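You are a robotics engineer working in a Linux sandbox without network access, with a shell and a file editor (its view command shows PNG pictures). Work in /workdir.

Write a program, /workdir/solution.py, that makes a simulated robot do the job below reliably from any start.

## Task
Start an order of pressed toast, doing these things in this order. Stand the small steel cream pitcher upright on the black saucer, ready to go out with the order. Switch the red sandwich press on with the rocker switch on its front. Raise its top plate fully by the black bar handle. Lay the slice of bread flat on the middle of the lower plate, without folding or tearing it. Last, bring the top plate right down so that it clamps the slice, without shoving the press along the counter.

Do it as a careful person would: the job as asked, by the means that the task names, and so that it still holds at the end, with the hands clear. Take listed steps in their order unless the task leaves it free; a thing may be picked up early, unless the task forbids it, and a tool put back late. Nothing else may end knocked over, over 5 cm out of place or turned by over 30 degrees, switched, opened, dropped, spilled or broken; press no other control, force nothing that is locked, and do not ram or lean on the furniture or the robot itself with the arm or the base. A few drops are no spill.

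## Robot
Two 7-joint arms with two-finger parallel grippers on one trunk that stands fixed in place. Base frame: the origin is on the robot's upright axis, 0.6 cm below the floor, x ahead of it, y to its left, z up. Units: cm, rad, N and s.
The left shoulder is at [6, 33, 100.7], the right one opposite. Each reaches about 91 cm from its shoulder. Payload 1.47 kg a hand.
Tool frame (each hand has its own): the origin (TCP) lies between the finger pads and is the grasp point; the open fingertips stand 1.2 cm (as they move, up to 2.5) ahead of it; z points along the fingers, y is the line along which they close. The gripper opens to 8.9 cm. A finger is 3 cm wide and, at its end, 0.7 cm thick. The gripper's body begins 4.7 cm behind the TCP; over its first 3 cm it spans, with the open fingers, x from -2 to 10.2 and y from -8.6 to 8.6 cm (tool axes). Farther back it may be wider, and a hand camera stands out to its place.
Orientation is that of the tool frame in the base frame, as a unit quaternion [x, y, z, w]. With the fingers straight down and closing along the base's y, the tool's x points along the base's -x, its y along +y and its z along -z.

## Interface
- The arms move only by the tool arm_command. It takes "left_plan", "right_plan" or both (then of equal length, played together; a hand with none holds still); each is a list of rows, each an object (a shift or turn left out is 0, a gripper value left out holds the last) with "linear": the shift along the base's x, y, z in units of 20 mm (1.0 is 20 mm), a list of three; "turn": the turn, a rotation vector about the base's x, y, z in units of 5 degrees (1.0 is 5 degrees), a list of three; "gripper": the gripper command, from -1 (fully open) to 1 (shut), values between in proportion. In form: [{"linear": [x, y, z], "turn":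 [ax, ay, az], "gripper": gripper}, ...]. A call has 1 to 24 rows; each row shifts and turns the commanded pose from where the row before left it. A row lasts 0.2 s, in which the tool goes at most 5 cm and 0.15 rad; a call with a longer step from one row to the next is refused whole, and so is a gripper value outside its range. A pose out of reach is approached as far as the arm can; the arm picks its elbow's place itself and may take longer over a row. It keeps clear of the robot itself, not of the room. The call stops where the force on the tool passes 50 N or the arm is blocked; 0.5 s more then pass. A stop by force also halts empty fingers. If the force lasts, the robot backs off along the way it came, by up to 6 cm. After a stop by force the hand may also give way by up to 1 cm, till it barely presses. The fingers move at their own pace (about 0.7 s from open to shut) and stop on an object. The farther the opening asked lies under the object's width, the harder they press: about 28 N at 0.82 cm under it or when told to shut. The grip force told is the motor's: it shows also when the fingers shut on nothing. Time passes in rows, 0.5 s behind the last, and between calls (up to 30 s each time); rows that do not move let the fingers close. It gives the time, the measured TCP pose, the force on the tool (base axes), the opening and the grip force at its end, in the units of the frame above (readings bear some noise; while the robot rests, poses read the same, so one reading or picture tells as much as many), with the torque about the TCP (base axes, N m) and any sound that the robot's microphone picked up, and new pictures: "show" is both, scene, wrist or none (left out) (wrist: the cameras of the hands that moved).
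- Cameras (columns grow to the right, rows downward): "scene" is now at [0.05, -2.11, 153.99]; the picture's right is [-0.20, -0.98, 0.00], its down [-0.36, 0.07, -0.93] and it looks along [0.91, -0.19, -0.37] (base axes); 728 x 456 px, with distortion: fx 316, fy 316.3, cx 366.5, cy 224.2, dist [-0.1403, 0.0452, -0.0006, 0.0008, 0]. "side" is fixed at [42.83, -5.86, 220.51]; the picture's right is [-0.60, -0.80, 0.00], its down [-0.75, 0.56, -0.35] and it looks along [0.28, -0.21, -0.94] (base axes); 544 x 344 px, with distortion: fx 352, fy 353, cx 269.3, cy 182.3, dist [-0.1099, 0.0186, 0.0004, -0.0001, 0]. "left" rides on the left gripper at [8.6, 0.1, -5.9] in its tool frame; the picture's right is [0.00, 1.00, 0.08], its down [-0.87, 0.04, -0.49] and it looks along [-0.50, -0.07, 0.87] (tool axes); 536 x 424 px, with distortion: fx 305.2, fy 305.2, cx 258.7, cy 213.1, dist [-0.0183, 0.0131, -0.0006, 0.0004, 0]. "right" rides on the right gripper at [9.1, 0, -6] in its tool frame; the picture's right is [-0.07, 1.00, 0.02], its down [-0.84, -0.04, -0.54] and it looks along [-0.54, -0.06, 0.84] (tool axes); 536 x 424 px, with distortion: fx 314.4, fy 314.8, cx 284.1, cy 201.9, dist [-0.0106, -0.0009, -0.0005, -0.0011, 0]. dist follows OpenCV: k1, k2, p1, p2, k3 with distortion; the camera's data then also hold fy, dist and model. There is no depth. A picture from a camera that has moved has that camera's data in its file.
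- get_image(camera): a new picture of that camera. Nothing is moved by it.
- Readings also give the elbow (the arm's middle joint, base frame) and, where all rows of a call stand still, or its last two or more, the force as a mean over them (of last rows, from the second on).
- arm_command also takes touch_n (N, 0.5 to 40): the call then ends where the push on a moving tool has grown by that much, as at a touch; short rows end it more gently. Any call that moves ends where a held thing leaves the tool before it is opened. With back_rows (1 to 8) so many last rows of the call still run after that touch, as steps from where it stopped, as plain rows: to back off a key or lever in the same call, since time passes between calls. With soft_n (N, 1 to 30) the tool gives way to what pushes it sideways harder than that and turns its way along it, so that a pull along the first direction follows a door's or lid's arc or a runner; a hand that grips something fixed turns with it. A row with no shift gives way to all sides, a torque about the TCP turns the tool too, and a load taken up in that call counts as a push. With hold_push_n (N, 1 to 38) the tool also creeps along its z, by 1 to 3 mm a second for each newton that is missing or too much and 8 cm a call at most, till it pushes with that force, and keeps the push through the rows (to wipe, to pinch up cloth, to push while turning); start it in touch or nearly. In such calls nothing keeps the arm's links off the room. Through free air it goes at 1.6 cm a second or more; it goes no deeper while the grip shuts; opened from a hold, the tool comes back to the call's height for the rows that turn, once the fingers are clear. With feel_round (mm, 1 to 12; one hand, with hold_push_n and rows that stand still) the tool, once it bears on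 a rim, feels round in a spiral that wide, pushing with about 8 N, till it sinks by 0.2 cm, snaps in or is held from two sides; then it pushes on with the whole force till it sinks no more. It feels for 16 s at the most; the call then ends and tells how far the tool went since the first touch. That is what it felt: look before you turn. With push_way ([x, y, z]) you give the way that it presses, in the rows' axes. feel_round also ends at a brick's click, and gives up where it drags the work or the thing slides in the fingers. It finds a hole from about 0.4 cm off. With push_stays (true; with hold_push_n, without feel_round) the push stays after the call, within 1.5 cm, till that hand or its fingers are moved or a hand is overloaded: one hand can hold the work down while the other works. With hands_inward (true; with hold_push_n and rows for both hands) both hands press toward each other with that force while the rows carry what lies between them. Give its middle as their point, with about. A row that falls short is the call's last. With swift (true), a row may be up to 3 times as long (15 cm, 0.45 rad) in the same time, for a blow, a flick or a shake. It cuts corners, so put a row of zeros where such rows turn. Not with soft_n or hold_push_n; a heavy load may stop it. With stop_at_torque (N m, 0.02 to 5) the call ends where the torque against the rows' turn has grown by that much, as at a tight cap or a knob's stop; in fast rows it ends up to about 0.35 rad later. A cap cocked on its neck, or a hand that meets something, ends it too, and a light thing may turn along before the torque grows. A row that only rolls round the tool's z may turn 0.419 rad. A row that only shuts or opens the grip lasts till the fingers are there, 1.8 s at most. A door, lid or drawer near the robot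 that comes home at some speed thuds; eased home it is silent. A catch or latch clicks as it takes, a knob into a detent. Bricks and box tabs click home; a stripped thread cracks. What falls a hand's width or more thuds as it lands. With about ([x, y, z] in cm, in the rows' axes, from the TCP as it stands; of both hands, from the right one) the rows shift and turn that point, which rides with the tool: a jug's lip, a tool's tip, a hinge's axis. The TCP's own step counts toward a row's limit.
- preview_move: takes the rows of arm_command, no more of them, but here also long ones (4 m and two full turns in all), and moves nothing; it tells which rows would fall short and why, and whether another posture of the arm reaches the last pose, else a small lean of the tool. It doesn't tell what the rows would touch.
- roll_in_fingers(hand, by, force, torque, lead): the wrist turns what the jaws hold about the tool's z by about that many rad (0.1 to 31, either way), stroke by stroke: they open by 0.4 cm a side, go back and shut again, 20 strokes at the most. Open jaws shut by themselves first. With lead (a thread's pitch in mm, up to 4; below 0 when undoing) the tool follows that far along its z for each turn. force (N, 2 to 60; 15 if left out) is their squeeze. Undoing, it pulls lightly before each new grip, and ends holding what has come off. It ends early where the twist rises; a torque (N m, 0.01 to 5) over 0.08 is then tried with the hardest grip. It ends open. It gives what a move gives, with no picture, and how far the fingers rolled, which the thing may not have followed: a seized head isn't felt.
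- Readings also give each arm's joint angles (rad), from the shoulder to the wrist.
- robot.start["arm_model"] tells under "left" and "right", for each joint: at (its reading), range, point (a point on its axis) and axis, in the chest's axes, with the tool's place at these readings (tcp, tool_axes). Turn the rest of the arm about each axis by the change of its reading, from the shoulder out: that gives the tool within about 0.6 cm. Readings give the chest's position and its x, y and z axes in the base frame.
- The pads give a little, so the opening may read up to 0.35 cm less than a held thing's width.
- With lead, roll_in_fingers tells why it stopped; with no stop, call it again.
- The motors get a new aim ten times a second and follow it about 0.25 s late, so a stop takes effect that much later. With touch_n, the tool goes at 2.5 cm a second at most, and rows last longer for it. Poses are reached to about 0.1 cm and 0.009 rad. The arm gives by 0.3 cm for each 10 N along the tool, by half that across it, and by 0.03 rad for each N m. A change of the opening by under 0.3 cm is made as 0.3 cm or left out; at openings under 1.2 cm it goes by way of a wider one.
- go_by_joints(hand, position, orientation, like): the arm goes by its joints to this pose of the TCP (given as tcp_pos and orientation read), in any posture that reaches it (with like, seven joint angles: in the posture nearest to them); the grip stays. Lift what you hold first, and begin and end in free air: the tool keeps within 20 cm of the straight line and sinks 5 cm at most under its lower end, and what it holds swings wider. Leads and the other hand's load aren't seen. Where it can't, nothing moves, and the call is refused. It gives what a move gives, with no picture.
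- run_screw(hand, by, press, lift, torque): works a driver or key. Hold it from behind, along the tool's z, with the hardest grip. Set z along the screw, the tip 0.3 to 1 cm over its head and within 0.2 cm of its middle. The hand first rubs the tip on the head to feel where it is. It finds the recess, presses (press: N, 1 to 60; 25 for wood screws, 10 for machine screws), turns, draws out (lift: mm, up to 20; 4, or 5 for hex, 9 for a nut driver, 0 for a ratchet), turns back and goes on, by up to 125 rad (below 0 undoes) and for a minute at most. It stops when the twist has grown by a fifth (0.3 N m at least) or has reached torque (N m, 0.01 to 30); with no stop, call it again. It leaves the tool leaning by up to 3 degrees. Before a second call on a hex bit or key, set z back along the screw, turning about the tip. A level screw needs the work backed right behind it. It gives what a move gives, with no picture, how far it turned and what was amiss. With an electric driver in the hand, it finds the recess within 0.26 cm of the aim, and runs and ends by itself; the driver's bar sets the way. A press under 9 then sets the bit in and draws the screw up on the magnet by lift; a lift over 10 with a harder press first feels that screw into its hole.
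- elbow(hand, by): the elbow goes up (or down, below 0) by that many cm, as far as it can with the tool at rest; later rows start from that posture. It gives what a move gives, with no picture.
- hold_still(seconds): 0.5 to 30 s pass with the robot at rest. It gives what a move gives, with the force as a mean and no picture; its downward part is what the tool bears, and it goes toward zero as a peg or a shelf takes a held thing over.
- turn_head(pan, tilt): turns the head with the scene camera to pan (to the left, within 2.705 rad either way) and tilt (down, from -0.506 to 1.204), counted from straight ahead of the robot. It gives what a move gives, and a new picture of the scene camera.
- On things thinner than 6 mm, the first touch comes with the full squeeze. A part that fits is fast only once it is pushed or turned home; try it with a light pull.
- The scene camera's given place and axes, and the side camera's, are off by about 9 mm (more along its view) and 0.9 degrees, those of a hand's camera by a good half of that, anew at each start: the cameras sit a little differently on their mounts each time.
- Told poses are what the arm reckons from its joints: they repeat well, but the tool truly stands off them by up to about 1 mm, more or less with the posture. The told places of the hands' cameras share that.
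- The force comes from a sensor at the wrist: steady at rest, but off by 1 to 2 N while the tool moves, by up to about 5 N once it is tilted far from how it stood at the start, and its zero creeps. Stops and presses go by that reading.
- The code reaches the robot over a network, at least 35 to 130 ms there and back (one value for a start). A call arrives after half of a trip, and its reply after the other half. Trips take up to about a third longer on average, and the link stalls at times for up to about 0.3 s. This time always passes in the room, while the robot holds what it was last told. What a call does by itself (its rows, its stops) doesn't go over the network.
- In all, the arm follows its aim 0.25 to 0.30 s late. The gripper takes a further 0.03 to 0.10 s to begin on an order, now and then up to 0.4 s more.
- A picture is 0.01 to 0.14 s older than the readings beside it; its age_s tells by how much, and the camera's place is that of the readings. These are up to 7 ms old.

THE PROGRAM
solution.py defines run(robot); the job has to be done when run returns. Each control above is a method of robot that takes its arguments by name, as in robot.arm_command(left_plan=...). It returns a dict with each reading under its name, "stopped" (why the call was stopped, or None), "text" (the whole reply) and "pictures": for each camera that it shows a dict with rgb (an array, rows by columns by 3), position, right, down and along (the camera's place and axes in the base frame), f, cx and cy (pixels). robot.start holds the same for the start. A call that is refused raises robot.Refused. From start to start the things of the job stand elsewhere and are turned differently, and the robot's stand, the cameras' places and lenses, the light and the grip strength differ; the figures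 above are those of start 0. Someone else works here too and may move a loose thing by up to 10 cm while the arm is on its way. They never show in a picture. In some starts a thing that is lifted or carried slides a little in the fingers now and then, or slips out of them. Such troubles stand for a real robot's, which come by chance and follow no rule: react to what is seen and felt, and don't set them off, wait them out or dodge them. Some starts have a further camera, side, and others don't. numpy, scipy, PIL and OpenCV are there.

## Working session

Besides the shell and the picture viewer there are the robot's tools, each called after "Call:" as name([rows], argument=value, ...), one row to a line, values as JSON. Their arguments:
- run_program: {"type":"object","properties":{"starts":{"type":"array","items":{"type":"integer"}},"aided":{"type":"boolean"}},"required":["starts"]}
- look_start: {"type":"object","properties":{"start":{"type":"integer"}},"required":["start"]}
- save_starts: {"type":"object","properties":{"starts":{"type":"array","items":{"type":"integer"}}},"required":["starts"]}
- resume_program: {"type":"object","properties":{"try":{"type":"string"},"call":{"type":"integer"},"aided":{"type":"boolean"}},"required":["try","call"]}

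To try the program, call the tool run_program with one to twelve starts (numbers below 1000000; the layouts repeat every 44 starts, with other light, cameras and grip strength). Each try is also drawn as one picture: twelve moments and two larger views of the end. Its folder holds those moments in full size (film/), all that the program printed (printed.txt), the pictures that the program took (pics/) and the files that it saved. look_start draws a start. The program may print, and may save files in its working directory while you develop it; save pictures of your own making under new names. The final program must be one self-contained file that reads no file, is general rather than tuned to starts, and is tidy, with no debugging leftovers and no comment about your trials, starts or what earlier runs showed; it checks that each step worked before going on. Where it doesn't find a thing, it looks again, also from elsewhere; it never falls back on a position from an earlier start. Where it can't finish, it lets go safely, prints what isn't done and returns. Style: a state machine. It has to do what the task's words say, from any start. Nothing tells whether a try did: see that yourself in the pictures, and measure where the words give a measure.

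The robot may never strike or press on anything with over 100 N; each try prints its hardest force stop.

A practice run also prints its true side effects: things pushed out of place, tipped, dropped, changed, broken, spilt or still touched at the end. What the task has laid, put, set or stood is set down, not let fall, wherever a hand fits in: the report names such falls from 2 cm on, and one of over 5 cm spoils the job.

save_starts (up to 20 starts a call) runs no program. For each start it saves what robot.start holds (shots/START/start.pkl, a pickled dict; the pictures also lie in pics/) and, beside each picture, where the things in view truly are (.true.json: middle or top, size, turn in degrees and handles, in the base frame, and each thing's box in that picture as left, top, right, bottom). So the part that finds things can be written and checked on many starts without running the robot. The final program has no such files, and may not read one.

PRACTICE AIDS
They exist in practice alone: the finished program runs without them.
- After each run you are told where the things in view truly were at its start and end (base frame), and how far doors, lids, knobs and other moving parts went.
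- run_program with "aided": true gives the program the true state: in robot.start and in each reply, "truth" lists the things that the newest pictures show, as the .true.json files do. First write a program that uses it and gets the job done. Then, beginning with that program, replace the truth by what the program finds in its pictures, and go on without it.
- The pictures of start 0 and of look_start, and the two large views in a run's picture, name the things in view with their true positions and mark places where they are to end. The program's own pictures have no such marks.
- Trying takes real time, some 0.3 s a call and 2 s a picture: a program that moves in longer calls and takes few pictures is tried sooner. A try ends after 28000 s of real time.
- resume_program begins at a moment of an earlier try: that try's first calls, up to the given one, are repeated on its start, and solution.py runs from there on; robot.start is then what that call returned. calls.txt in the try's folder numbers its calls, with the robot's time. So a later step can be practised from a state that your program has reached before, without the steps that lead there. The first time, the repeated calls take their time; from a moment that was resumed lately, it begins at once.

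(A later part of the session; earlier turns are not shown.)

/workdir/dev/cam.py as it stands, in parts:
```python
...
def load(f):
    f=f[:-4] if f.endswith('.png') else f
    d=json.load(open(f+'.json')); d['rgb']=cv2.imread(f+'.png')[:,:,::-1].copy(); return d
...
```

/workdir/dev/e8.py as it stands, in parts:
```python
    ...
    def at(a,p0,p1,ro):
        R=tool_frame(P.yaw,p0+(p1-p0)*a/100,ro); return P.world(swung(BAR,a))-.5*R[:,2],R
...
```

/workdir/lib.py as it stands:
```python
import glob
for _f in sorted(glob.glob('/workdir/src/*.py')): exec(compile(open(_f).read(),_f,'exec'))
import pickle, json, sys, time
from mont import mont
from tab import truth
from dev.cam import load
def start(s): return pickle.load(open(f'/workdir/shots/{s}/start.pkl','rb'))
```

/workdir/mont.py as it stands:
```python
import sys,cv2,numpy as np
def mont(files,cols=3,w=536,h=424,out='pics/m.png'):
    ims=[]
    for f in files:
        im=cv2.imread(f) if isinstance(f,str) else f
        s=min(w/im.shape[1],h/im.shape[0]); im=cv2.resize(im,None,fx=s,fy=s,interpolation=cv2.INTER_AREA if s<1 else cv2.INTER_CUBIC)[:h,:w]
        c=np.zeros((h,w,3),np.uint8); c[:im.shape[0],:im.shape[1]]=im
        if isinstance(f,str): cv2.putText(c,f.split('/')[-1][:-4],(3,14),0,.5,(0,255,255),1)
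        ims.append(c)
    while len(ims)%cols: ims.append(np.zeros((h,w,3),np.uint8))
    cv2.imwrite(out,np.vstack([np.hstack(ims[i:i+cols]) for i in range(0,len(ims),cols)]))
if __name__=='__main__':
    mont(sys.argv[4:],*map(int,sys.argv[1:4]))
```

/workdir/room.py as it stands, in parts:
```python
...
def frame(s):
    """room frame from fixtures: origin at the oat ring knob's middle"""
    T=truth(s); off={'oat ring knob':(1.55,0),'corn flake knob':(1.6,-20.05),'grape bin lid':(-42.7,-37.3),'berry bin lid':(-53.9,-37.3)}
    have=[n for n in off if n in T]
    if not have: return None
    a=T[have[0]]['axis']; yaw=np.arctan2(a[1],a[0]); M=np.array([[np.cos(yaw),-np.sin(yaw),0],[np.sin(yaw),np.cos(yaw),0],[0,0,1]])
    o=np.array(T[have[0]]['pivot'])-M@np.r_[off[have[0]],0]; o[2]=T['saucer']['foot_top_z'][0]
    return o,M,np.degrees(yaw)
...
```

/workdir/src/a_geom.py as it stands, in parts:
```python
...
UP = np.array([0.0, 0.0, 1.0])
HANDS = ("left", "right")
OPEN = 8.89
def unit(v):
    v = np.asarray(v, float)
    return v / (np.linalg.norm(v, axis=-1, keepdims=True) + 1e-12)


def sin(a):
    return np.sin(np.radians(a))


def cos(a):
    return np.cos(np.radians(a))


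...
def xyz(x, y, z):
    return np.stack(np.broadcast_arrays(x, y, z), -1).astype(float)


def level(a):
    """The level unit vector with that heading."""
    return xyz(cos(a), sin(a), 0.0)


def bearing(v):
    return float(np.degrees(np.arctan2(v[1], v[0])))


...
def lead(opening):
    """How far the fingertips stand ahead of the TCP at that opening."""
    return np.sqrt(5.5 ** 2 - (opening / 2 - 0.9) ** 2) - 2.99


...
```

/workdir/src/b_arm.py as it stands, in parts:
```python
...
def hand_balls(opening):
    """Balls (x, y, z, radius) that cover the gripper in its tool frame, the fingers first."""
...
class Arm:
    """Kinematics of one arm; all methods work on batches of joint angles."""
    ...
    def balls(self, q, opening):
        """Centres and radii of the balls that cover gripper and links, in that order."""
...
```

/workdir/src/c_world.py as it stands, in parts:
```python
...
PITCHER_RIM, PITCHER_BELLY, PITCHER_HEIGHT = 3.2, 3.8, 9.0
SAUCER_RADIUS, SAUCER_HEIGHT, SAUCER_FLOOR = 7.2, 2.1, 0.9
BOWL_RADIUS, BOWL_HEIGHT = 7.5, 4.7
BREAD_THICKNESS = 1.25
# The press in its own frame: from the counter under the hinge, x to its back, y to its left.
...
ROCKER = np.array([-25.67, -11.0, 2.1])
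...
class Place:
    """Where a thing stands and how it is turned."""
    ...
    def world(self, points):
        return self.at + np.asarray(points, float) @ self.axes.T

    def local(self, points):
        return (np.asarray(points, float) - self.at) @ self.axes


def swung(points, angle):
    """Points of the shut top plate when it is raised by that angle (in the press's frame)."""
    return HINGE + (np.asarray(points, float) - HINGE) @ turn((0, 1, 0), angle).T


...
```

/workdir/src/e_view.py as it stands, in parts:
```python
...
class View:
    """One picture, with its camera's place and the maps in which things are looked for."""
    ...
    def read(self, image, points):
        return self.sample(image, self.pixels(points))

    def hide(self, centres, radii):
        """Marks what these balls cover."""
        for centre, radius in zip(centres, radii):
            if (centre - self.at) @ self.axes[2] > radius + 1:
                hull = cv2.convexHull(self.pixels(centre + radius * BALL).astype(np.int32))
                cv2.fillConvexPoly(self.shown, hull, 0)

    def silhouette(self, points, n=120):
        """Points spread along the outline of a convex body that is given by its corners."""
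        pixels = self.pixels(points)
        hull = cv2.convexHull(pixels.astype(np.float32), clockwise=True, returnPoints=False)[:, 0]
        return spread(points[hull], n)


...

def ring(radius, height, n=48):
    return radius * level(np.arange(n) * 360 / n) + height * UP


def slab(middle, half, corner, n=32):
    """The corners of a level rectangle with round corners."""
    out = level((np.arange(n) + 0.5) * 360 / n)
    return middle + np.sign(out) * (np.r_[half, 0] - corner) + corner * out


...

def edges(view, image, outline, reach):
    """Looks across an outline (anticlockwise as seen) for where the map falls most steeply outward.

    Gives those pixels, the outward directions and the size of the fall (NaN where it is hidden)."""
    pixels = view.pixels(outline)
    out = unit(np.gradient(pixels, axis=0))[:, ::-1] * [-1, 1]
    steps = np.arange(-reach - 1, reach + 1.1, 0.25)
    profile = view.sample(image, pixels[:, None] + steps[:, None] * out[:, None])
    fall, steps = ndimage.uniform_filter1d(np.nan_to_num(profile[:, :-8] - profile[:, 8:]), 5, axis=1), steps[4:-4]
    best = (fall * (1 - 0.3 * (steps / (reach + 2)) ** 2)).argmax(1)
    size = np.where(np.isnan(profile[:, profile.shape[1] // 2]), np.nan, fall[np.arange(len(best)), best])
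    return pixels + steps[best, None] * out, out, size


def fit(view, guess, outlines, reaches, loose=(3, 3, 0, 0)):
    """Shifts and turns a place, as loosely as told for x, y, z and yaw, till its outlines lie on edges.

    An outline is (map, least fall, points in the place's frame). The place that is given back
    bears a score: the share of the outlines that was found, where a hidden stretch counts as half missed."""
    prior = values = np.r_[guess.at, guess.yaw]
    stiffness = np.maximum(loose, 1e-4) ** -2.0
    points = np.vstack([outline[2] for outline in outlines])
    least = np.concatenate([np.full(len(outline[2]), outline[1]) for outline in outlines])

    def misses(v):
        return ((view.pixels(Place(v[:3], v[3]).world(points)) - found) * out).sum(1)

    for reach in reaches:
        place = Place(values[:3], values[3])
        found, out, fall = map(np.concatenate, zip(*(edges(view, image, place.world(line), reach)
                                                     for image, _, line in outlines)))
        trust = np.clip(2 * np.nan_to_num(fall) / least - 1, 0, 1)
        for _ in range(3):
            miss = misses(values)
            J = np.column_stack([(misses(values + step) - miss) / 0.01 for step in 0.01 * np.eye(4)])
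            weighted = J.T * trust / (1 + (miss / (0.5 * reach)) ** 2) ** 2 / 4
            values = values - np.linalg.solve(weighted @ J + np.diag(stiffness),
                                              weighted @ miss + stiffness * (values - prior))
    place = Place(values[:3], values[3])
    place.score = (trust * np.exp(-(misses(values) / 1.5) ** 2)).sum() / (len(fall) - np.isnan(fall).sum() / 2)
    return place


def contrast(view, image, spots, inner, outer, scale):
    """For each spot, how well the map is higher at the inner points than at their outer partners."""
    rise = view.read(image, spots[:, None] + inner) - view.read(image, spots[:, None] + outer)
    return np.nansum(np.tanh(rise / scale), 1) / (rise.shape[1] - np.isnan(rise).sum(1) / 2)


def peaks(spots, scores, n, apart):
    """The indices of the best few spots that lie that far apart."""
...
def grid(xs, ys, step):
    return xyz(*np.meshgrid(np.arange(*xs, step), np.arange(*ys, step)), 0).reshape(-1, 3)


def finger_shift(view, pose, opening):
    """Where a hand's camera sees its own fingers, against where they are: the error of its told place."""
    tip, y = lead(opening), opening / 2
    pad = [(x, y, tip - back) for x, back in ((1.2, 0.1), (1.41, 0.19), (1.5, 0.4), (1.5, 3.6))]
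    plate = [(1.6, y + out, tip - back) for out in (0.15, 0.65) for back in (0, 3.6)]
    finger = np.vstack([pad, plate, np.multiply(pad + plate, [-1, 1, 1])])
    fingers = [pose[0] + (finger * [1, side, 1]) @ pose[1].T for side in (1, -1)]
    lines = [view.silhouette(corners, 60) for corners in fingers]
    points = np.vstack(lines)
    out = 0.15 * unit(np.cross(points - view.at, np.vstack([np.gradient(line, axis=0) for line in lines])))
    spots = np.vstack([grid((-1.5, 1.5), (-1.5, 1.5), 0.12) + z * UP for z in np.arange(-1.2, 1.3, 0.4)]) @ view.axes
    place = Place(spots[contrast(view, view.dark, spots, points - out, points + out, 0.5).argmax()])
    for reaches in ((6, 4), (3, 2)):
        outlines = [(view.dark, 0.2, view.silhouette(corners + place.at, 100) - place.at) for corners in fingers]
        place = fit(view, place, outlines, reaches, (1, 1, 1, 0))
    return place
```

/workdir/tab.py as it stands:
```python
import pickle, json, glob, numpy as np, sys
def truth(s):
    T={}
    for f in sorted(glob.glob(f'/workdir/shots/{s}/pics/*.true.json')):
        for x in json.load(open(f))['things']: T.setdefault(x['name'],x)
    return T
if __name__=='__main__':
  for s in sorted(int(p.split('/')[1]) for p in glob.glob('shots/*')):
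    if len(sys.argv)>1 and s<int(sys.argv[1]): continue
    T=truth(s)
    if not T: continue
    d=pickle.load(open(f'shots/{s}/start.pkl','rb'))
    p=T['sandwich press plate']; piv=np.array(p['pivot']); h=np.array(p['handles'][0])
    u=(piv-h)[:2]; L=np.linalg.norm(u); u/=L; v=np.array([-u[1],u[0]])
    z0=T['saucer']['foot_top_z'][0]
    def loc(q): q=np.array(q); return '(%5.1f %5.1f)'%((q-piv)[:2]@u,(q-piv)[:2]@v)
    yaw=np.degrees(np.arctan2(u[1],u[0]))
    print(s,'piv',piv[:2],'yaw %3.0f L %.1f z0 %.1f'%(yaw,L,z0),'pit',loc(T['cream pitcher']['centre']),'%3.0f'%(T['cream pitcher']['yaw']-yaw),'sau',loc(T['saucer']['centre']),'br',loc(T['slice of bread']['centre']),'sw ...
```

```bash
cd /workdir && python3 - <<'EOF'
s=open('src/e_view.py').read()
s=s[:s.index('def finger_shift(')]+'''def finger_shift(view, pose, opening):
    """Where a hand's camera sees its own fingers, against where they are: the error of its told place."""
    pad = [((-0.01, 0.13), (1.18, 0.25), (1.39, 0.34), (1.48, 0.55), (1.48, 3.6))]
    parts = pad + [((0.13, 0.62), (1.6, 0.4), (1.6, 3.8)), ((0.62, 1.29), (0.84, 1.33), (0.84, 4.6))]
    tip = 0.125 + 0.95 * lead(opening)
    bodies = [pose[0] + [(0.15 + x * end, side * (opening / 2 + y), tip - back)
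                         for y in part[0] for x, back in part[1:] for end in (1, -1)] @ pose[1].T
              for part in parts for side in (1, -1)]

    def free_edge(shift):
        points, out = view.silhouette([body + shift for body in bodies], 50)
        x, y, z = ((points - shift - pose[0]) @ pose[1]).T
        free = z > tip - 3.4
        return points[free] - shift, out[free]

    points, out = free_edge(0)
    spots = np.vstack([grid((-1.5, 1.5), (-1.5, 1.5), 0.12) + z * UP for z in np.arange(-1.6, 1.7, 0.4)]) @ view.axes
    place = Place(spots[contrast(view, view.dark, spots, points, 0.12 * out, 0.4).argmax()])
    for reaches in ((5, 4), (3, 2)):
        place = fit(view, place, [(view.dark, 0.2, *free_edge(place.at))], reaches, (1, 1, 1, 0))
    return place

'''
i=s.index('    def silhouette'); j=s.index('def ring(')
s=s[:i]+'''    def silhouette(self, bodies, n):
        """Points along the common outline of convex bodies (given by their corners), and the ways outward."""
        hulls = [body[cv2.convexHull(self.pixels(body).astype(np.float32), returnPoints=False)[:, 0]] for body in bodies]
        sides = [unit(np.cross(np.roll(hull, -1, 0) - self.at, hull - self.at)) for hull in hulls]
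        points, out = [], []
        for hull, side in zip(hulls, sides):
            loop = np.vstack([hull, hull[:1]])
            run = np.r_[0, np.cumsum(np.linalg.norm(np.diff(unit(loop - self.at), axis=0), axis=1))]
            stops = (np.arange(n) + 0.5) / n * run[-1]
            points.append(np.column_stack([np.interp(stops, run, column) for column in loop.T]))
            out.append(side[np.searchsorted(run, stops) - 1])
        points, out = np.vstack(points), np.vstack(out)
        free = np.all([((points - self.at) @ side.T).max(1) > -1e-3 for side in sides], 0)
        return points[free], out[free]


'''+s[j:]
i=s.index('def edges('); j=s.index('    steps = np.arange(-reach')
s=s[:i]+'''def edges(view, image, points, out, reach):
    """Looks across an outline for where the map falls most steeply outward.

    Gives those pixels, the outward directions and the size of the fall (NaN where it is hidden)."""
    pixels = view.pixels(points)
    along = unit(view.pixels(points + 0.05 * unit(np.cross(points - view.at, out))) - pixels)
    out = along[:, ::-1] * [1, -1]
'''+s[j:]
s=s.replace('''edges(view, image, place.world(line), reach)
                                                     for image, _, line in outlines)))''','''edges(view, image, place.world(line), ways @ place.axes.T, reach)
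                                                     for image, _, line, ways in outlines)))''')
s=s.replace('''def contrast(view, image, spots, inner, outer, scale):
    """For each spot, how well the map is higher at the inner points than at their outer partners."""
    rise = view.read(image, spots[:, None] + inner) - view.read(image, spots[:, None] + outer)''','''def contrast(view, image, spots, points, out, scale):
    """For each shift of an outline, how well the map is higher just inside it than just outside."""
    rise = view.read(image, spots[:, None] + (points - out)) - view.read(image, spots[:, None] + (points + out))''')
open('src/e_view.py','w').write(s)
EOF
cat > t.py <<'EOF'
from lib import *
import glob
np.set_printoptions(precision=2,suppress=True,linewidth=170)
for h in HANDS:
  for f in sorted(glob.glob(f'runs/*/v*_{h}_*')):
    p=pickle.load(open(f,'rb')); v=View(p); t=time.time(); pl=finger_shift(v,p['pose'],p['opening']); print(f[17:],p['opening'],pl.at@p['pose'][1],round(pl.score,2),round(time.time()-t,2))
A=[]
for s in range(20):
    if s==1: continue
    d=start(s)
    for h in HANDS:
        pose=np.array(d[h+'_tcp_pos']),Rotation.from_quat(d[h+'_orientation']).as_matrix()
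        pl=finger_shift(View(d['pictures'][h]),pose,d[h+'_opening']); A.append(np.r_[pl.at@pose[1],pl.score])
A=np.array(A); print(A.reshape(-1,8)); B=A[A[:,3]>.6]; print(len(B),B.mean(0),B.std(0))
EOF
python3 t.py
```

```text
v01_left_pit.pkl 8.89 [ 0.35 -0.4  -0.04] 0.85 0.15
v02_left_pit.pkl 4.0 [ 0.42 -0.37 -0.14] 0.88 0.12
v03_left_pressside.pkl 8.83 [ 0.39 -0.35 -0.12] 0.93 0.11
v04_left_pre.pkl 8.83 [ 0.38 -0.35 -0.14] 0.92 0.12
v05_left_at.pkl 8.89 [ 0.34 -0.37 -0.04] 0.73 0.12
v06_left_over.pkl 7.01 [ 0.35 -0.4  -0.  ] 0.54 0.12
v07_left_set.pkl 8.89 [ 0.37 -0.39 -0.07] 0.91 0.11
v01_left_edge.pkl 3.01 [ 0.46 -0.35 -0.15] 0.84 0.12
v02_left_dragged.pkl 4.48 [ 0.43 -0.41 -0.15] 0.66 0.12
v03_left_pre.pkl 3.01 [ 0.42 -0.39 -0.19] 0.81 0.11
v04_left_under.pkl 3.01 [ 0.5  -0.36 -0.2 ] 0.57 0.12
v05_left_shut.pkl 0.9 [ 0.6  -0.34 -0.58] 0.47 0.12
v06_left_up.pkl 0.83 [ 0.73 -0.33 -0.4 ] 0.41 0.11
v01_left_laid.pkl 2.18 [ 0.48 -0.34 -0.16] 0.67 0.12
v08_right_press.pkl 8.89 [-0.42  0.35 -0.4 ] 0.8 0.11
v09_right_press.pkl 4.03 [ 0.18  0.09 -0.51] 0.32 0.11
v10_right_press.pkl 4.03 [-0.39  0.36 -0.43] 0.92 0.11
v11_right_sw.pkl 0.0 [-0.59  0.36 -0.19] 0.94 0.06
v12_right_sw.pkl 0.0 [-0.62  0.34 -0.19] 0.76 0.06
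v13_right_swon.pkl 0.0 [-0.63  0.38 -0.19] 0.94 0.06
v14_right_on.pkl 0.0 [-0.63  0.35 -0.2 ] 0.93 0.06
v15_right_on.pkl 0.0 [-0.58  0.37 -0.24] 0.72 0.06
v01_right_bar.pkl 4.22 [-0.31  0.44 -0.44] 0.64 0.11
v02_right_cage.pkl 2.72 [-0.29  0.32 -0.5 ] 0.69 0.11
v03_right_top.pkl 2.18 [-0.35  0.35 -0.47] 0.41 0.11
v04_right_top.pkl 3.23 [-0.49  0.41 -0.34] 0.47 0.11
v05_right_plate.pkl 8.89 [-0.45  0.36 -0.39] 0.8 0.11
v07_right_plate.pkl 8.89 [-0.37  0.41 -0.42] 0.82 0.1
v01_right_bar.pkl 4.19 [-0.33  0.38 -0.5 ] 0.64 0.11
v02_right_shut.pkl 4.16 [-0.32  0.36 -0.43] 0.68 0.11
[[-0.08 -0.23  0.62  0.72 -0.3   0.47  0.61  0.76]
 [-0.08 -0.35 -0.66  0.76 -0.17  0.46 -0.16  0.48]
 [ 0.02 -0.44  0.09  0.84 -0.29  0.22  0.16  0.72]
 [ 0.06 -0.01 -0.2   0.62  0.56 -0.02 -0.4   0.68]
 [ 0.23 -0.17 -0.74  0.84 -0.5   0.29  1.06  0.78]
 [-0.77 -0.4   0.67  0.85 -0.52  0.13  0.48  0.6 ]
 [-0.05  0.37  0.2   0.85 -0.93 -0.09  0.33  0.34]
 [ 0.21  0.29 -0.31  0.8   0.28  0.08 -0.42  0.72]
 [ 0.17  0.12 -0.13  0.67  0.22  0.41 -0.52  0.75]
 [ 0.35 -0.12 -0.46  0.89 -0.05 -0.28 -0.58  0.56]
 [ 0.33 -0.37 -0.12  0.86 -0.82  0.65 -0.02  0.36]
 [-0.09  0.14  0.12  0.68 -0.18  0.13  0.82  0.68]
 [-0.09 -0.35 -0.45  0.7  -0.19  0.67 -0.77  0.48]
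 [ 0.05 -0.14 -0.95  0.61  0.85  0.31 -0.92  0.56]
 [-0.67 -0.38  0.11  0.92  0.16 -0.94 -0.84  0.69]
 [ 0.28  0.91 -1.14  0.74 -0.15 -0.16  0.01  0.68]
 [-0.06 -0.15 -0.31  0.67  0.15  0.52 -0.16  0.35]
 [-0.08  0.09  0.37  0.8  -0.15 -0.1  -0.61  0.64]
 [-0.52  0.23 -0.01  0.74 -1.19 -0.41  0.77  0.71]]
30 [-0.08 -0.03 -0.09  0.75] [0.36 0.35 0.55 0.08]
```

```bash
cd /workdir && cat >> lib.py <<'EOF'
np.set_printoptions(precision=2,suppress=True,linewidth=170)
CAL11={'left':np.array([.38,-.36,-.1]),'right':np.array([-.4,.37,-.42])}
def v11(f):
    f=glob.glob('/workdir/runs/'+f[:3]+'_start11/v'+f[3:]+'*')[0]; p=pickle.load(open(f,'rb')); v=View(p); v.p=p
    if 'pose' in p:
        v.at=v.at-p['pose'][1]@CAL11['left' if 'left' in f else 'right']; b=hand_balls(p['opening']); v.hide(p['pose'][0]+b[:,:3]@p['pose'][1].T,b[:,3]+.5)
    return v
def draw(v,things,k=2,crop=None):
    im=cv2.resize((255*(v.rgb[:,:,::-1]/255.)**.8*(.6+.4*v.shown[...,None])).astype(np.uint8),None,fx=k,fy=k,interpolation=cv2.INTER_CUBIC)
    allp=[]
    for P in things:
        for p in (v.pixels(P)+.5)*k:
            if np.abs(p).max()<1e4: cv2.circle(im,tuple(p.astype(int)),1 if k>1.5 else 0,(0,255,0),-1); allp.append(p)
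    if crop and allp:
        a=np.clip(np.min(allp,0)-crop,0,np.array(im.shape[1::-1])-10).astype(int); b=np.maximum(np.max(allp,0)+crop,10).astype(int); im=im[a[1]:b[1],a[0]:b[0]]
    return im
EOF
cat > pf.py <<'EOF'
from lib import *
P=Place((74.3,-14.2,91.92),-7.04)
names='x0 x1 hy zb zt rc rf bx0 bx1 bhy bz0 bz1 barx barz stayy stayz rb'.split()
m0=np.array([-25.4,-1.5,15,7.5,11.4,2,1.5,-25.4,-1.5,15,1,4.3,-30.1,8.55,10,9.3,1.1])
def parts(m):
    x0,x1,hy,zb,zt,rc,rf,bx0,bx1,bhy,bz0,bz1,bx,bz,sy,sz,rb=m
    def lay(x0,x1,hy,z,i): return slab(((x0+x1)/2,0,z),((x1-x0)/2-i,hy-i),max(rc-i,.1))
    lid=np.vstack([lay(x0,x1,hy,zt-rf+rf*sin(a),rf-rf*cos(a)) for a in(0,30,60,90)]+[lay(x0,x1,hy,zb+rf-rf*sin(a),rf-rf*cos(a)) for a in(0,45,90)])
    base=np.vstack([lay(bx0,bx1,bhy,bz1-rf+rf*sin(a),rf-rf*cos(a)) for a in(0,45)]+[lay(bx0,bx1,bhy,bz0+rf-rf*sin(a),rf-rf*cos(a)) for a in(0,30,60,90)])
    tube=lambda a,b: np.vstack([a+rb*BALL,b+rb*BALL])
    return [lid,base],[tube((bx,sy-2,bz),(bx,2-sy,bz))]+[tube((bx+2,s*sy,bz+(sz-bz)*.4),(-25,s*sy,sz)) for s in(1,-1)]
def sd(v,Ps,pts):
    D=[]
    for Q in Ps:
        px=v.pixels(P.world(Q)); h=px[cv2.convexHull(px.astype(np.float32),clockwise=True,returnPoints=False)[:,0]]
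        n=unit(np.roll(h,-1,0)-h)[:,::-1]*[-1,1]; D.append((pts@n.T-(h*n).sum(1)).max(1))
    return np.min(D,0)
V=[v11(f) for f in('00501','00503','00508','00510','00511','00601')]
m=m0.copy()
for reach in(10,8,6,4,3,3):
    E=[]
    for v in V:
        for g,(Ps,im) in enumerate(zip(parts(m),(v.red,v.dark))):
            f,n,sz=edges(v,im,*v.silhouette([P.world(Q) for Q in Ps],300 if g==0 else 60),reach); E.append((v,g,f[sz>.15]))
    f=lambda m: np.concatenate([sd(v,parts(m)[g],e) for v,g,e in E])
    for it in range(3):
        r=f(m); J=np.column_stack([(f(m+d)-r)/.01 for d in .01*np.eye(len(m))]); W=1/(1+(r/1.5)**2)
        m=m-np.linalg.solve((J.T*W)@J+10*np.eye(len(m)),(J.T*W)@r+10*(m-m0))
print(dict(zip(names,m.round(2).tolist())),np.median(np.abs(r)))
mont([draw(v,[v.silhouette([P.world(Q) for Q in Ps],150)[0] for Ps in parts(m)]+[P.world(ROCKER+ring(.1,0,8))]) for v in V],3,640,506)
EOF
python3 pf.py
```

```text
{'x0': -24.72, 'x1': -2.58, 'hy': 14.67, 'zb': 7.4, 'zt': 12.11, 'rc': 1.46, 'rf': 1.65, 'bx0': -24.86, 'bx1': -1.74, 'bhy': 14.68, 'bz0': 0.99, 'bz1': 4.8, 'barx': -30.19, 'barz': 8.67, 'stayy': 10.47, 'stayz': 9.16, 'rb': 1.01} 0.9947114010718536
```

View /workdir/pics/m.png

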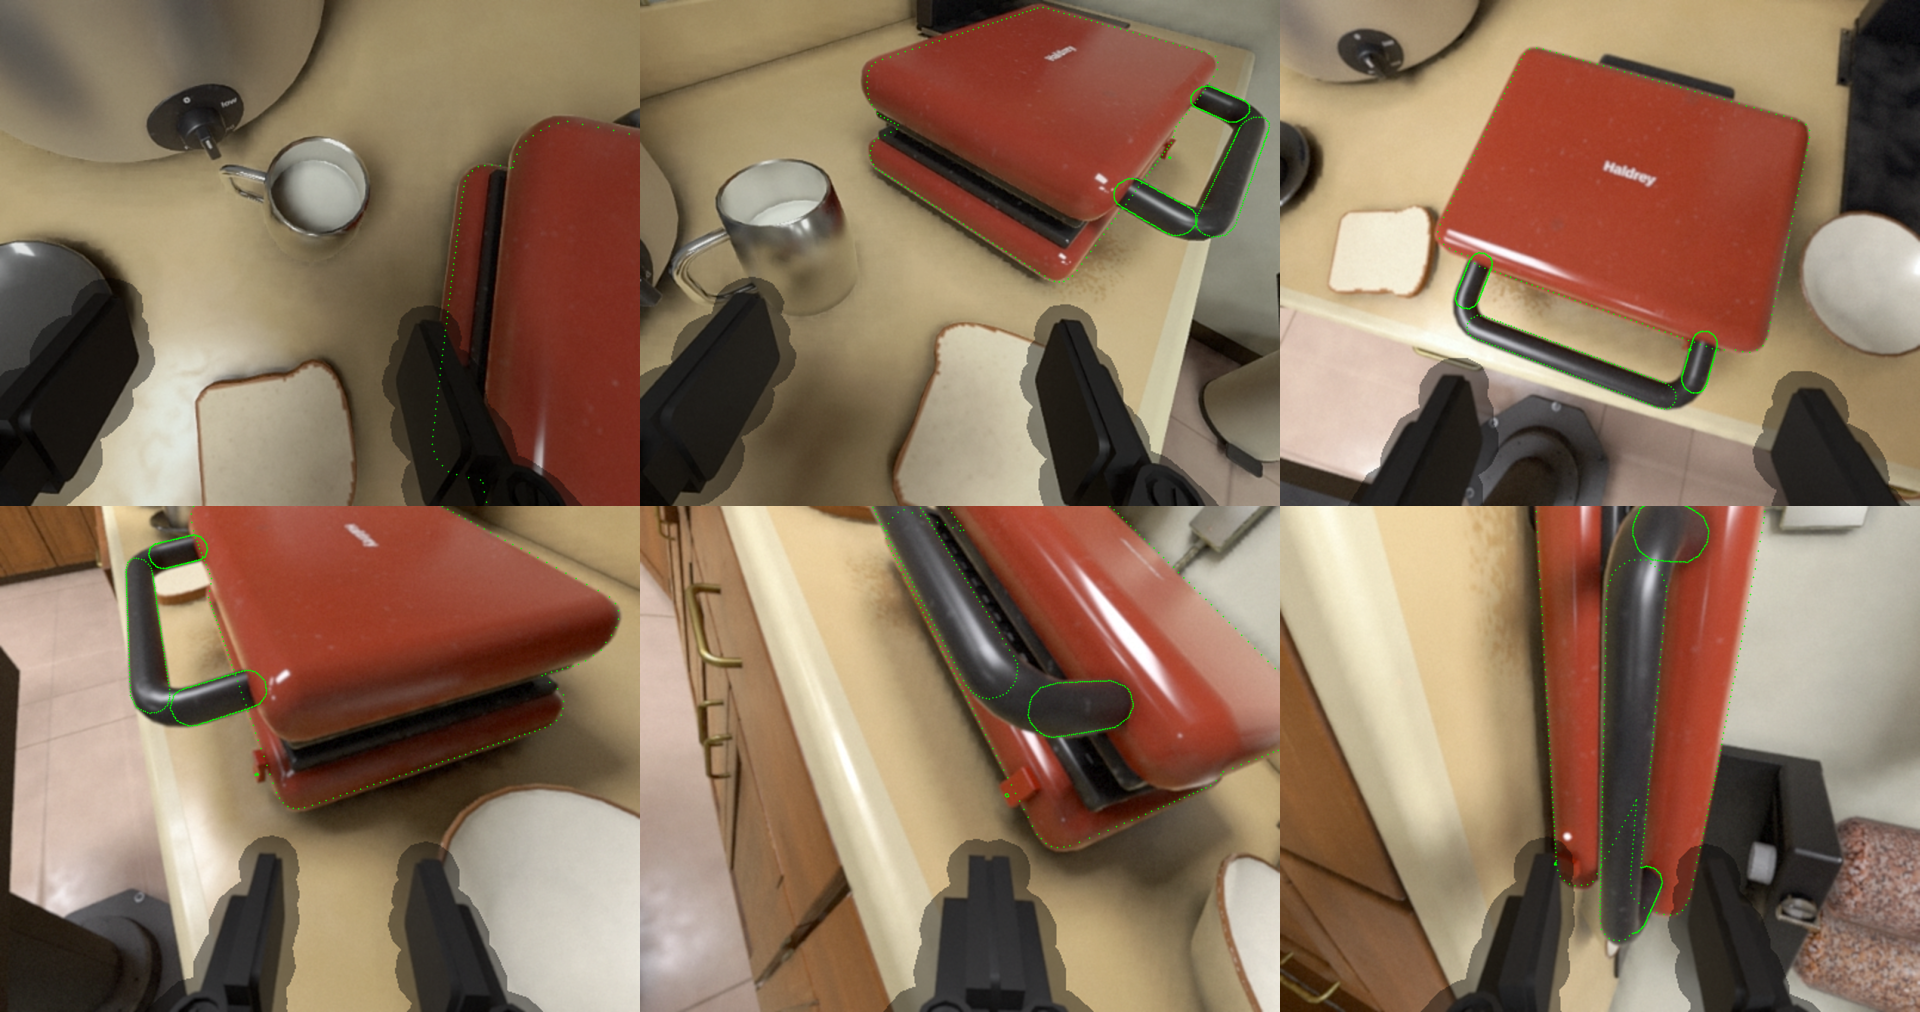

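```bash
cd /workdir && sed -i "s/stayz rb'/stayz rb tap btap'/; s/10,9.3,1.1\])/10,9.3,1.1,.5,.3])/; s/sy,sz,rb=m/sy,sz,rb,tap,btap=m/; s/zt-rf+rf\*sin(a),rf-rf\*cos(a))/zt-rf+rf*sin(a),tap+rf-rf*cos(a))/; s/bz0+rf-rf\*sin(a),rf-rf\*cos(a))/bz0+rf-rf*sin(a),btap+rf-rf*cos(a))/" pf.py && python3 pf.py; cat > t.py <<'EOF'
from lib import *
z0=91.92; C=Place(Place((69.4,-48,z0),-3.2).world((-31.5+.7,11,0)),-3.2)
ims=[]
for f in('00601','00511','00508','00702'):
    v=v11(f); L=[C.world(xyz(x,np.arange(-10,70,1.),z)) for x,z in((0,0),(0,-3.8))]; ims.append(draw(v,L))
for f in('00501','00507'):
    v=v11(f); k=np.array([88.3,30.6,z0]); c=np.array([69,14.6,z0] if f=='00501' else [57.1,35,z0+.9])-1.55*level(80)
    ims.append(draw(v,[k+ring(15,1.5,200),c+ring(3.25,9),np.array([57.6,34.1,z0])+ring(7.2,2.1,90)]))
mont(ims,3,640,506)
EOF
python3 t.py
```

```text
{'x0': -24.77, 'x1': -2.37, 'hy': 15.02, 'zb': 8.41, 'zt': 12.07, 'rc': 1.72, 'rf': 1.03, 'bx0': -24.84, 'bx1': -1.48, 'bhy': 14.84, 'bz0': 0.46, 'bz1': 3.43, 'barx': -30.19, 'barz': 8.67, 'stayy': 10.47, 'stayz': 9.16, 'rb': 1.01, 'tap': 0.55, 'btap': 1.04} 0.8427826218601808
```

View /workdir/pics/m.png

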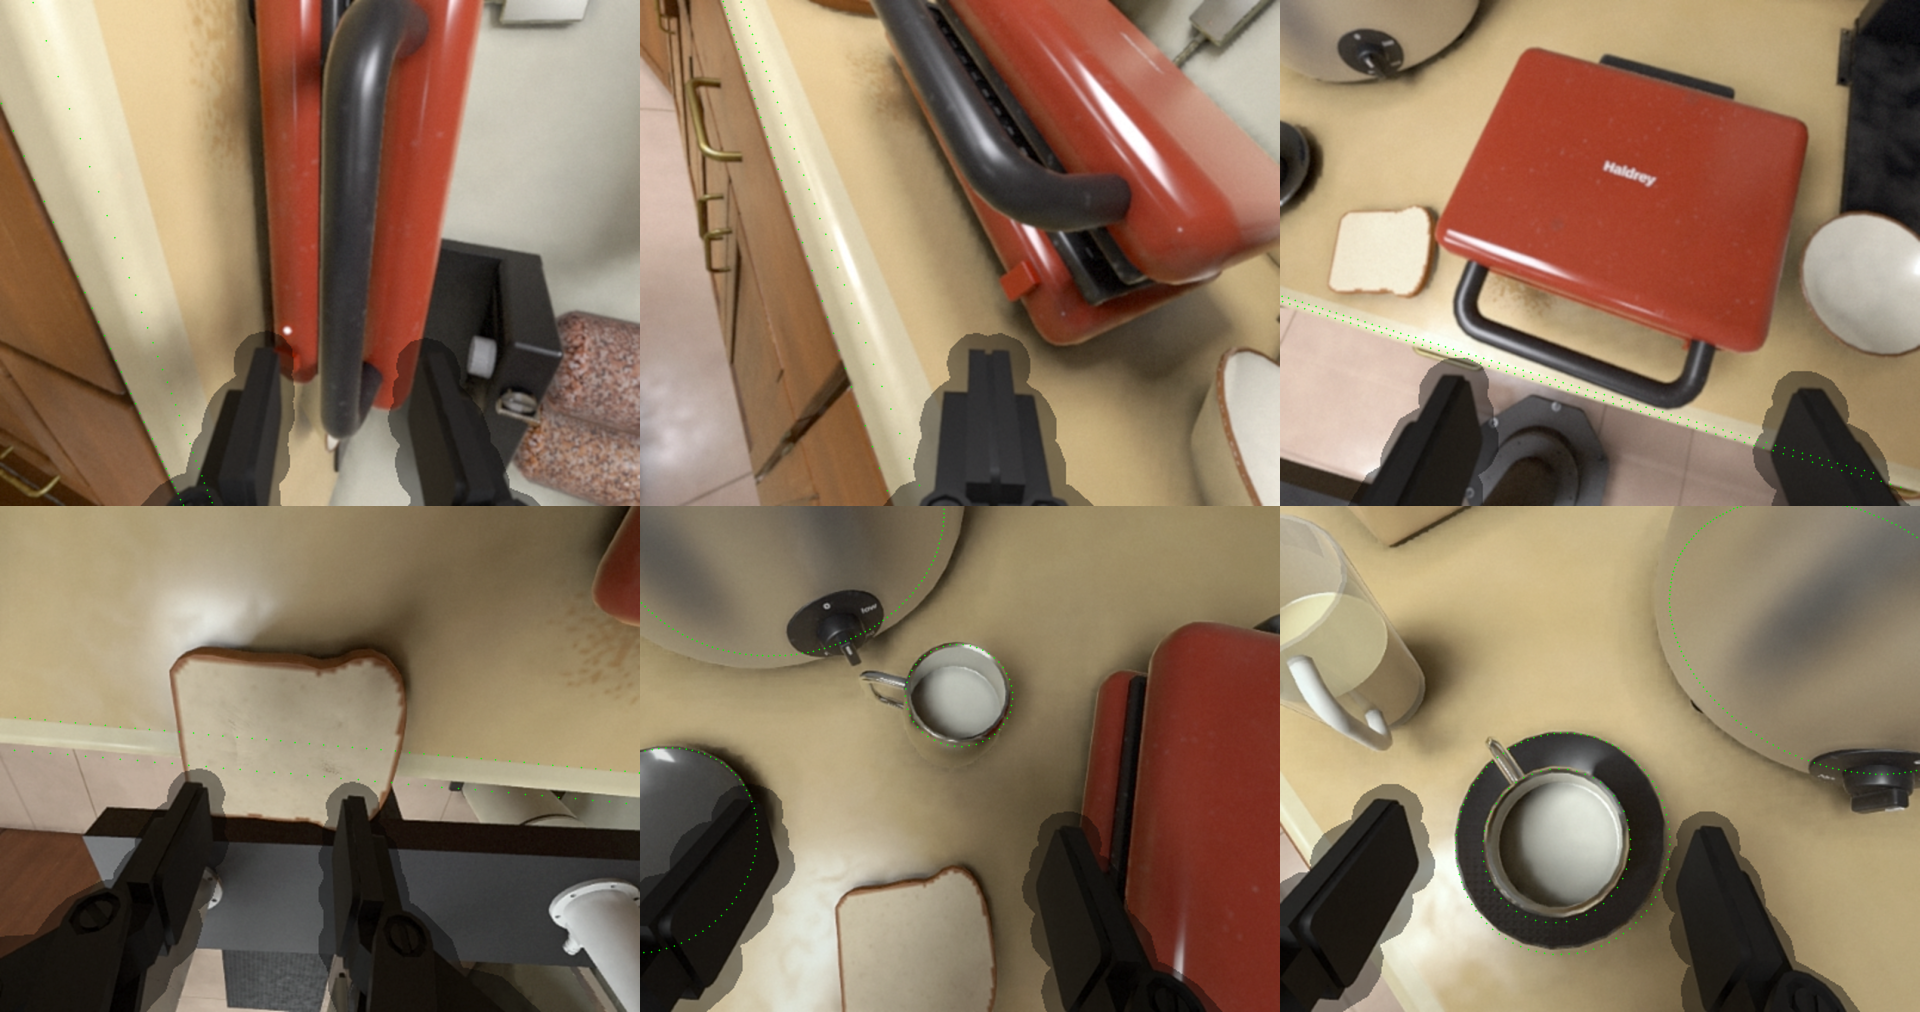

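```bash
cd /workdir && cat > src/f_find.py <<'EOF'
# ---------------------------------------------------------------- what the things look like
# A shape gives, for a view and a place, outlines as (map, least fall, points, ways outward).

def outline(view, place, bodies, n):
    points, out = view.silhouette([place.world(body) for body in bodies], n)
    return place.local(points), out @ place.axes


def press_shape(view, place, raised=0.0):
    top = np.vstack([slab((-13.57, 0, z), (11.2 - inset, 15.0 - inset), 1.7 - inset) for z, inset in
                     ((8.4, 1.0), (8.7, 0.3), (9.45, 0), (11.05, 0.55), (11.55, 0.7), (11.93, 1.07), (12.07, 1.58))])
    base = np.vstack([slab((-13.16, 0, z), (11.68 - inset, 14.84 - inset), max(1.7 - inset, 0.1)) for z, inset in
                      ((0.46, 2.07), (0.6, 1.55), (0.98, 1.18), (2.4, 0), (3.13, 0.3))])
    tubes = [[(-30.19, 8.5, 8.67), (-30.19, -8.5, 8.67)]] + [[(-28.2, y, 8.87), (-26.3, y, 9.05)] for y in (10.47, -10.47)]
    return [(view.red, 0.12, *outline(view, place, [swung(top, raised), base], 90)),
            (view.dark, 0.25, *outline(view, place, [swung(np.vstack([a + BALL, b + BALL]), raised) for a, b in tubes], 16))]


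def counter_shape(view, place):
    points = xyz(0, np.arange(-40, 71), -COUNTER_THICKNESS)
    out = unit(np.cross(points - place.local(view.at), (0, -1, 0)))
    return [(view.pale, 0.25, points, out)]


def kettle_shape(view, place):
    body = np.vstack([ring(KETTLE_RADIUS, 1.5), ring(KETTLE_RADIUS, 29), ring(9, 31.5)])
    return [(view.dark, 0.1, *outline(view, place, [body], 100)),
            (view.dark, 0.3, *outline(view, place, [BALL * (2.2, 2.2, 1.4) + 33.8 * UP], 20))]


def bowl_shape(view, place):
    return [(view.pale, 0.2, *outline(view, place, [ring(BOWL_RADIUS - 0.3, BOWL_HEIGHT)], 60))]


def saucer_shape(view, place):
    return [(view.dark + view.grey, 0.3, *outline(view, place, [ring(SAUCER_RADIUS - 0.05, SAUCER_HEIGHT - 0.15)], 60))]


def pitcher_shape(view, place):
    return [(view.grey, 0.08, *outline(view, place, [ring(PITCHER_RIM, PITCHER_HEIGHT)], 48))]


def bread_shape(view, place):
    return [(view.pale - 2 * view.red, 0.4, *outline(view, place, [slab(BREAD_THICKNESS * UP, (5.3, 4.6), 1.6)], 60))]


def refine(view, shape, place, doubt, loose=(3, 3, 0, 0)):
    """Fits a shape whose place is known to within about that many cm."""
    reach = max(doubt * view.focal[0] / np.linalg.norm(place.at - view.at), 3)
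    for reaches in np.geomspace(reach, 2.5, 6).reshape(2, 3):
        place = fit(view, place, shape(view, place), reaches, loose)
    return place


def locate(view, shape, spots, doubt, yaws=(0,), loose=(3, 3, 0, 0), tries=4):
    """Searches these spots and turns for a shape; gives the place where it fits best."""
    scores = np.zeros((len(yaws), len(spots)))
    for score, yaw in zip(scores, yaws):
        middle = Place(np.median(spots, 0), yaw)
        for image, least, points, out in shape(view, middle):
            points, out = points[::2] @ middle.axes.T, out[::2] @ middle.axes.T
            score += len(points) * contrast(view, image, spots, points, doubt * out, 2 * least)
    return max((refine(view, shape, Place(spots[k], yaws[scores[:, k].argmax()]), 1.5 * doubt, loose)
                for k in peaks(spots, scores.max(0), tries, 3 * doubt)), key=lambda place: place.score)

EOF
sed -i 's/^BREAD_THICKNESS = 1.25/BREAD_THICKNESS = 1.25\nKETTLE_RADIUS, COUNTER_THICKNESS = 16.2, 3.8/' src/c_world.py
cat >> lib.py <<'EOF'
def head(s):
    d=start(s); v=View(d['pictures']['scene'])
    for h in HANDS:
        c,r=Arm(d['arm_model'][h],np.array(d['chest position'])).balls(np.array([d[h+'_joint angles']]),OPEN); v.hide(c[0],r+1.2)
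    return v
def tplaces(T):
    z0=T['saucer']['foot_top_z'][0]; p=T['sandwich press plate']; o={}
    o['press']=Place(p['pivot'][:2]+[z0],bearing(np.subtract(p['pivot'],p['handles'][0])))
    c=T['cream pitcher']; o['pitcher']=Place(np.r_[c['centre'][:2],z0]-1.55*level(c['yaw']),c['yaw'])
    for n,m in(('saucer','saucer'),('bowl','bowl'),('bread','slice of bread')):
        if m in T: o[n]=Place(T[m]['centre'][:2]+[z0])
    k=np.array(T['slice of bread']['corners']); o['bread'].yaw=bearing(k[1]-k[0]+k[2]-k[3])
    return o
EOF
cat > t.py <<'EOF'
from lib import *
from room import frame
ims=[]
for s in range(20):
    if s==1: continue
    v=head(s); T=tplaces(truth(s)); t0=time.time()
    spots=grid((15,110),(-100,80),2)+91*UP; red=np.nan_to_num(v.read(cv2.blur(v.red,(15,15)),spots+12*UP)); spots=spots[red>.6*red.max()]
    P=max((locate(v,press_shape,spots+13.5*level(y),1.5,(y-10,y,y+10),(5,5,1.5,10),2) for y in(-45,-15,15,45)),key=lambda p:p.score); t1=time.time()
    C=locate(v,counter_shape,P.world(xyz(np.arange(-55,-22),0,0)),1.5,P.yaw+np.arange(-30,31,2),(5,5,0,5))
    Kt=locate(v,kettle_shape,C.world(grid((30,60),(15,60),1.5)),1.2)
    Bw=locate(v,bowl_shape,C.world(grid((3,35),(-50,-15),1)),.8)
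    G=C.world(grid((1,40),(10,70),.7))
    S=locate(v,saucer_shape,G[::3],1); Pi=locate(v,pitcher_shape,G,.6); Br=locate(v,bread_shape,G[::3],.7,np.arange(0,180,22.5),(3,3,0,15))
    d=P.at-T['press'].at; e=lambda n,p:'%s %s %.2f'%(n[:3],(p.at-T[n].at-d)[:2].round(1) if n in T else '',p.score)
    f=frame(s)
    print(s,'P',d.round(1),'%.1f %.2f'%(P.yaw-T['press'].yaw,P.score),'C %.2f K %.2f'%(C.score,Kt.score),C.local(Kt.at)[0].round(1),((Kt.at-d-f[0])@f[1])[1].round(1) if f else '',e('bowl',Bw),e('saucer',S),e('pitcher',Pi),e('bread',Br),'%.1f %.1f'%(t1-t0,time.time()-t1))
    ims.append(draw(v,[p.world(o[2]) for p,sh in((P,press_shape),(C,counter_shape),(Kt,kettle_shape),(Bw,bowl_shape),(S,saucer_shape),(Pi,pitcher_shape),(Br,bread_shape)) for o in sh(v,p)],crop=10))
mont(ims[:12],3,640,380)
EOF
python3 t.py
```

```text
0 P [ 0.8 -1.4  1.6] -2.3 0.55 C 0.86 K 0.48 39.5  bow  0.26 sau [0.2 0.1] 0.72 pit [0.1 0.5] 0.63 bre [0.2 0.4] 0.88 0.2 0.4
2 P [-0.3 -0.1 -1.4] -0.6 0.64 C 1.00 K 0.39 43.6  bow [-0.4 -0.1] 0.97 sau [0.1 0.4] 0.82 pit [0.1 0.4] 0.72 bre [0.2 0.2] 0.82 0.2 0.4
3 P [-0.3 -1.7  0.7] -0.4 0.67 C 0.97 K 0.41 43.5  bow [-0.1  0.2] 0.70 sau [ 0.  -0.2] 0.72 pit [-0.3  0.2] 0.73 bre [-0.2  0.1] 0.86 0.2 0.5
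4 P [ 0.2  2.6 -0.5] 1.3 0.60 C 0.86 K 0.39 43.1  bow  0.22 sau [-0.9  0.4] 0.64 pit [-0.3  0.3] 0.70 bre [-0.6  0. ] 0.78 0.2 0.5
5 P [1.  0.4 1.3] -0.4 0.61 C 0.90 K 0.34 44.5  bow  0.54 sau [ 0.3 -0.1] 0.78 pit [ 0.4 -0.1] 0.58 bre [ 0.1 -0. ] 0.76 0.2 0.5
6 P [-1.   0.8 -0.4] 1.0 0.61 C 0.64 K 0.23 47.1 60.0 bow [ 0.3 -0.1] 0.87 sau [-1.3 -0.9] 0.48 pit [-1.  -0.1] 0.56 bre [-0.8 -0.7] 0.72 0.2 0.5
7 P [-0.3 -2.6  0.7] -0.8 0.61 C 0.98 K 0.39 46.2 72.6 bow [-0.4  0.7] 0.82 sau [ 0.6 -0.1] 0.70 pit [0.1 0.4] 0.73 bre [0.3 0.2] 0.82 0.3 0.5
8 P [ 6.2 -4.2 -4.3] -0.3 0.49 C 0.88 K 0.33 43.1  bow  0.26 sau [0.6 2.5] 0.66 pit [0.9 0.2] 0.71 bre [-0.8  2.6] 0.62 0.2 0.5
9 P [ 1.3  0.1 -1.3] 0.7 0.47 C 0.83 K 0.38 50.1  bow  0.14 sau [-2.1  0. ] 0.60 pit [-0.1  0.2] 0.76 bre [-0.6  0. ] 0.77 0.2 0.5
10 P [ 2.4  1.3 -0.4] 0.6 0.66 C 0.99 K 0.35 41.2 71.9 bow  0.81 sau [-0.5 -0.2] 0.70 pit [-0.4  0.1] 0.70 bre [-0.3 -0.3] 0.74 0.2 0.5
11 P [-0.2 -0.2  1.3] -0.1 0.62 C 1.00 K 0.39 47.0 80.6 bow [-0.  0.] 0.92 sau [ 0.1 -0.2] 0.73 pit [0.1 0. ] 0.72 bre [0.1 0. ] 0.85 0.2 0.5
12 P [ 0.1 -1.   0.9] -1.6 0.56 C 0.99 K 0.30 41.8  bow [-0.5  0.5] 0.77 sau [0.9 0.5] 0.75 pit [0.6 0.3] 0.67 bre [0.5 0.5] 0.74 0.2 0.5
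13 P [ 0.5 -0.2 -1.3] -0.9 0.55 C 1.00 K 0.34 47.2 73.9 bow [-0.2  0.4] 0.92 sau [0.2 0.4] 0.78 pit [0.1 0.4] 0.69 bre [0.2 0.4] 0.83 0.2 0.5
14 P [-0.1 -1.2 -2. ] 0.1 0.58 C 0.96 K 0.39 49.8 68.6 bow [-0.2 -0.3] 0.86 sau [0.  0.2] 0.75 pit [-0.1  0. ] 0.77 bre [-0.1  0.1] 0.82 0.2 0.4
15 P [-1.4 -0.1  0.5] -0.0 0.57 C 0.82 K 0.37 43.2  bow  0.15 sau [0.2 0.1] 0.77 pit [ 0.2 -0. ] 0.71 bre [0.1 0. ] 0.80 0.2 0.4
16 P [ 0.2 -0.7 -1.1] -0.0 0.61 C 0.99 K 0.36 43.4 69.1 bow  0.91 sau [0.3 0.4] 0.76 pit [0.1 0.2] 0.66 bre [0.1 0.2] 0.82 0.2 0.4
17 P [-0.2 -0.2  0.2] -0.0 0.61 C 0.99 K 0.35 44.2 78.5 bow [-0.3  0.3] 0.96 sau [0.2 0.6] 0.67 pit [0.2 0.4] 0.62 bre [0.1 0.2] 0.74 0.2 0.4
18 P [ 0.6 -1.4 -0.1] -0.3 0.55 C 0.83 K 0.41 40.1  bow  0.00 sau [ 0.5 -0. ] 0.73 pit [0.2 0.1] 0.60 bre [-0. -0.] 0.79 0.2 0.4
19 P [0.  2.  0.9] -0.1 0.65 C 0.99 K 0.27 44.2  bow  0.92 sau [-0.2 -0.1] 0.89 pit [-0.   0.3] 0.60 bre [ 0.  -0.1] 0.76 0.2 0.5
```

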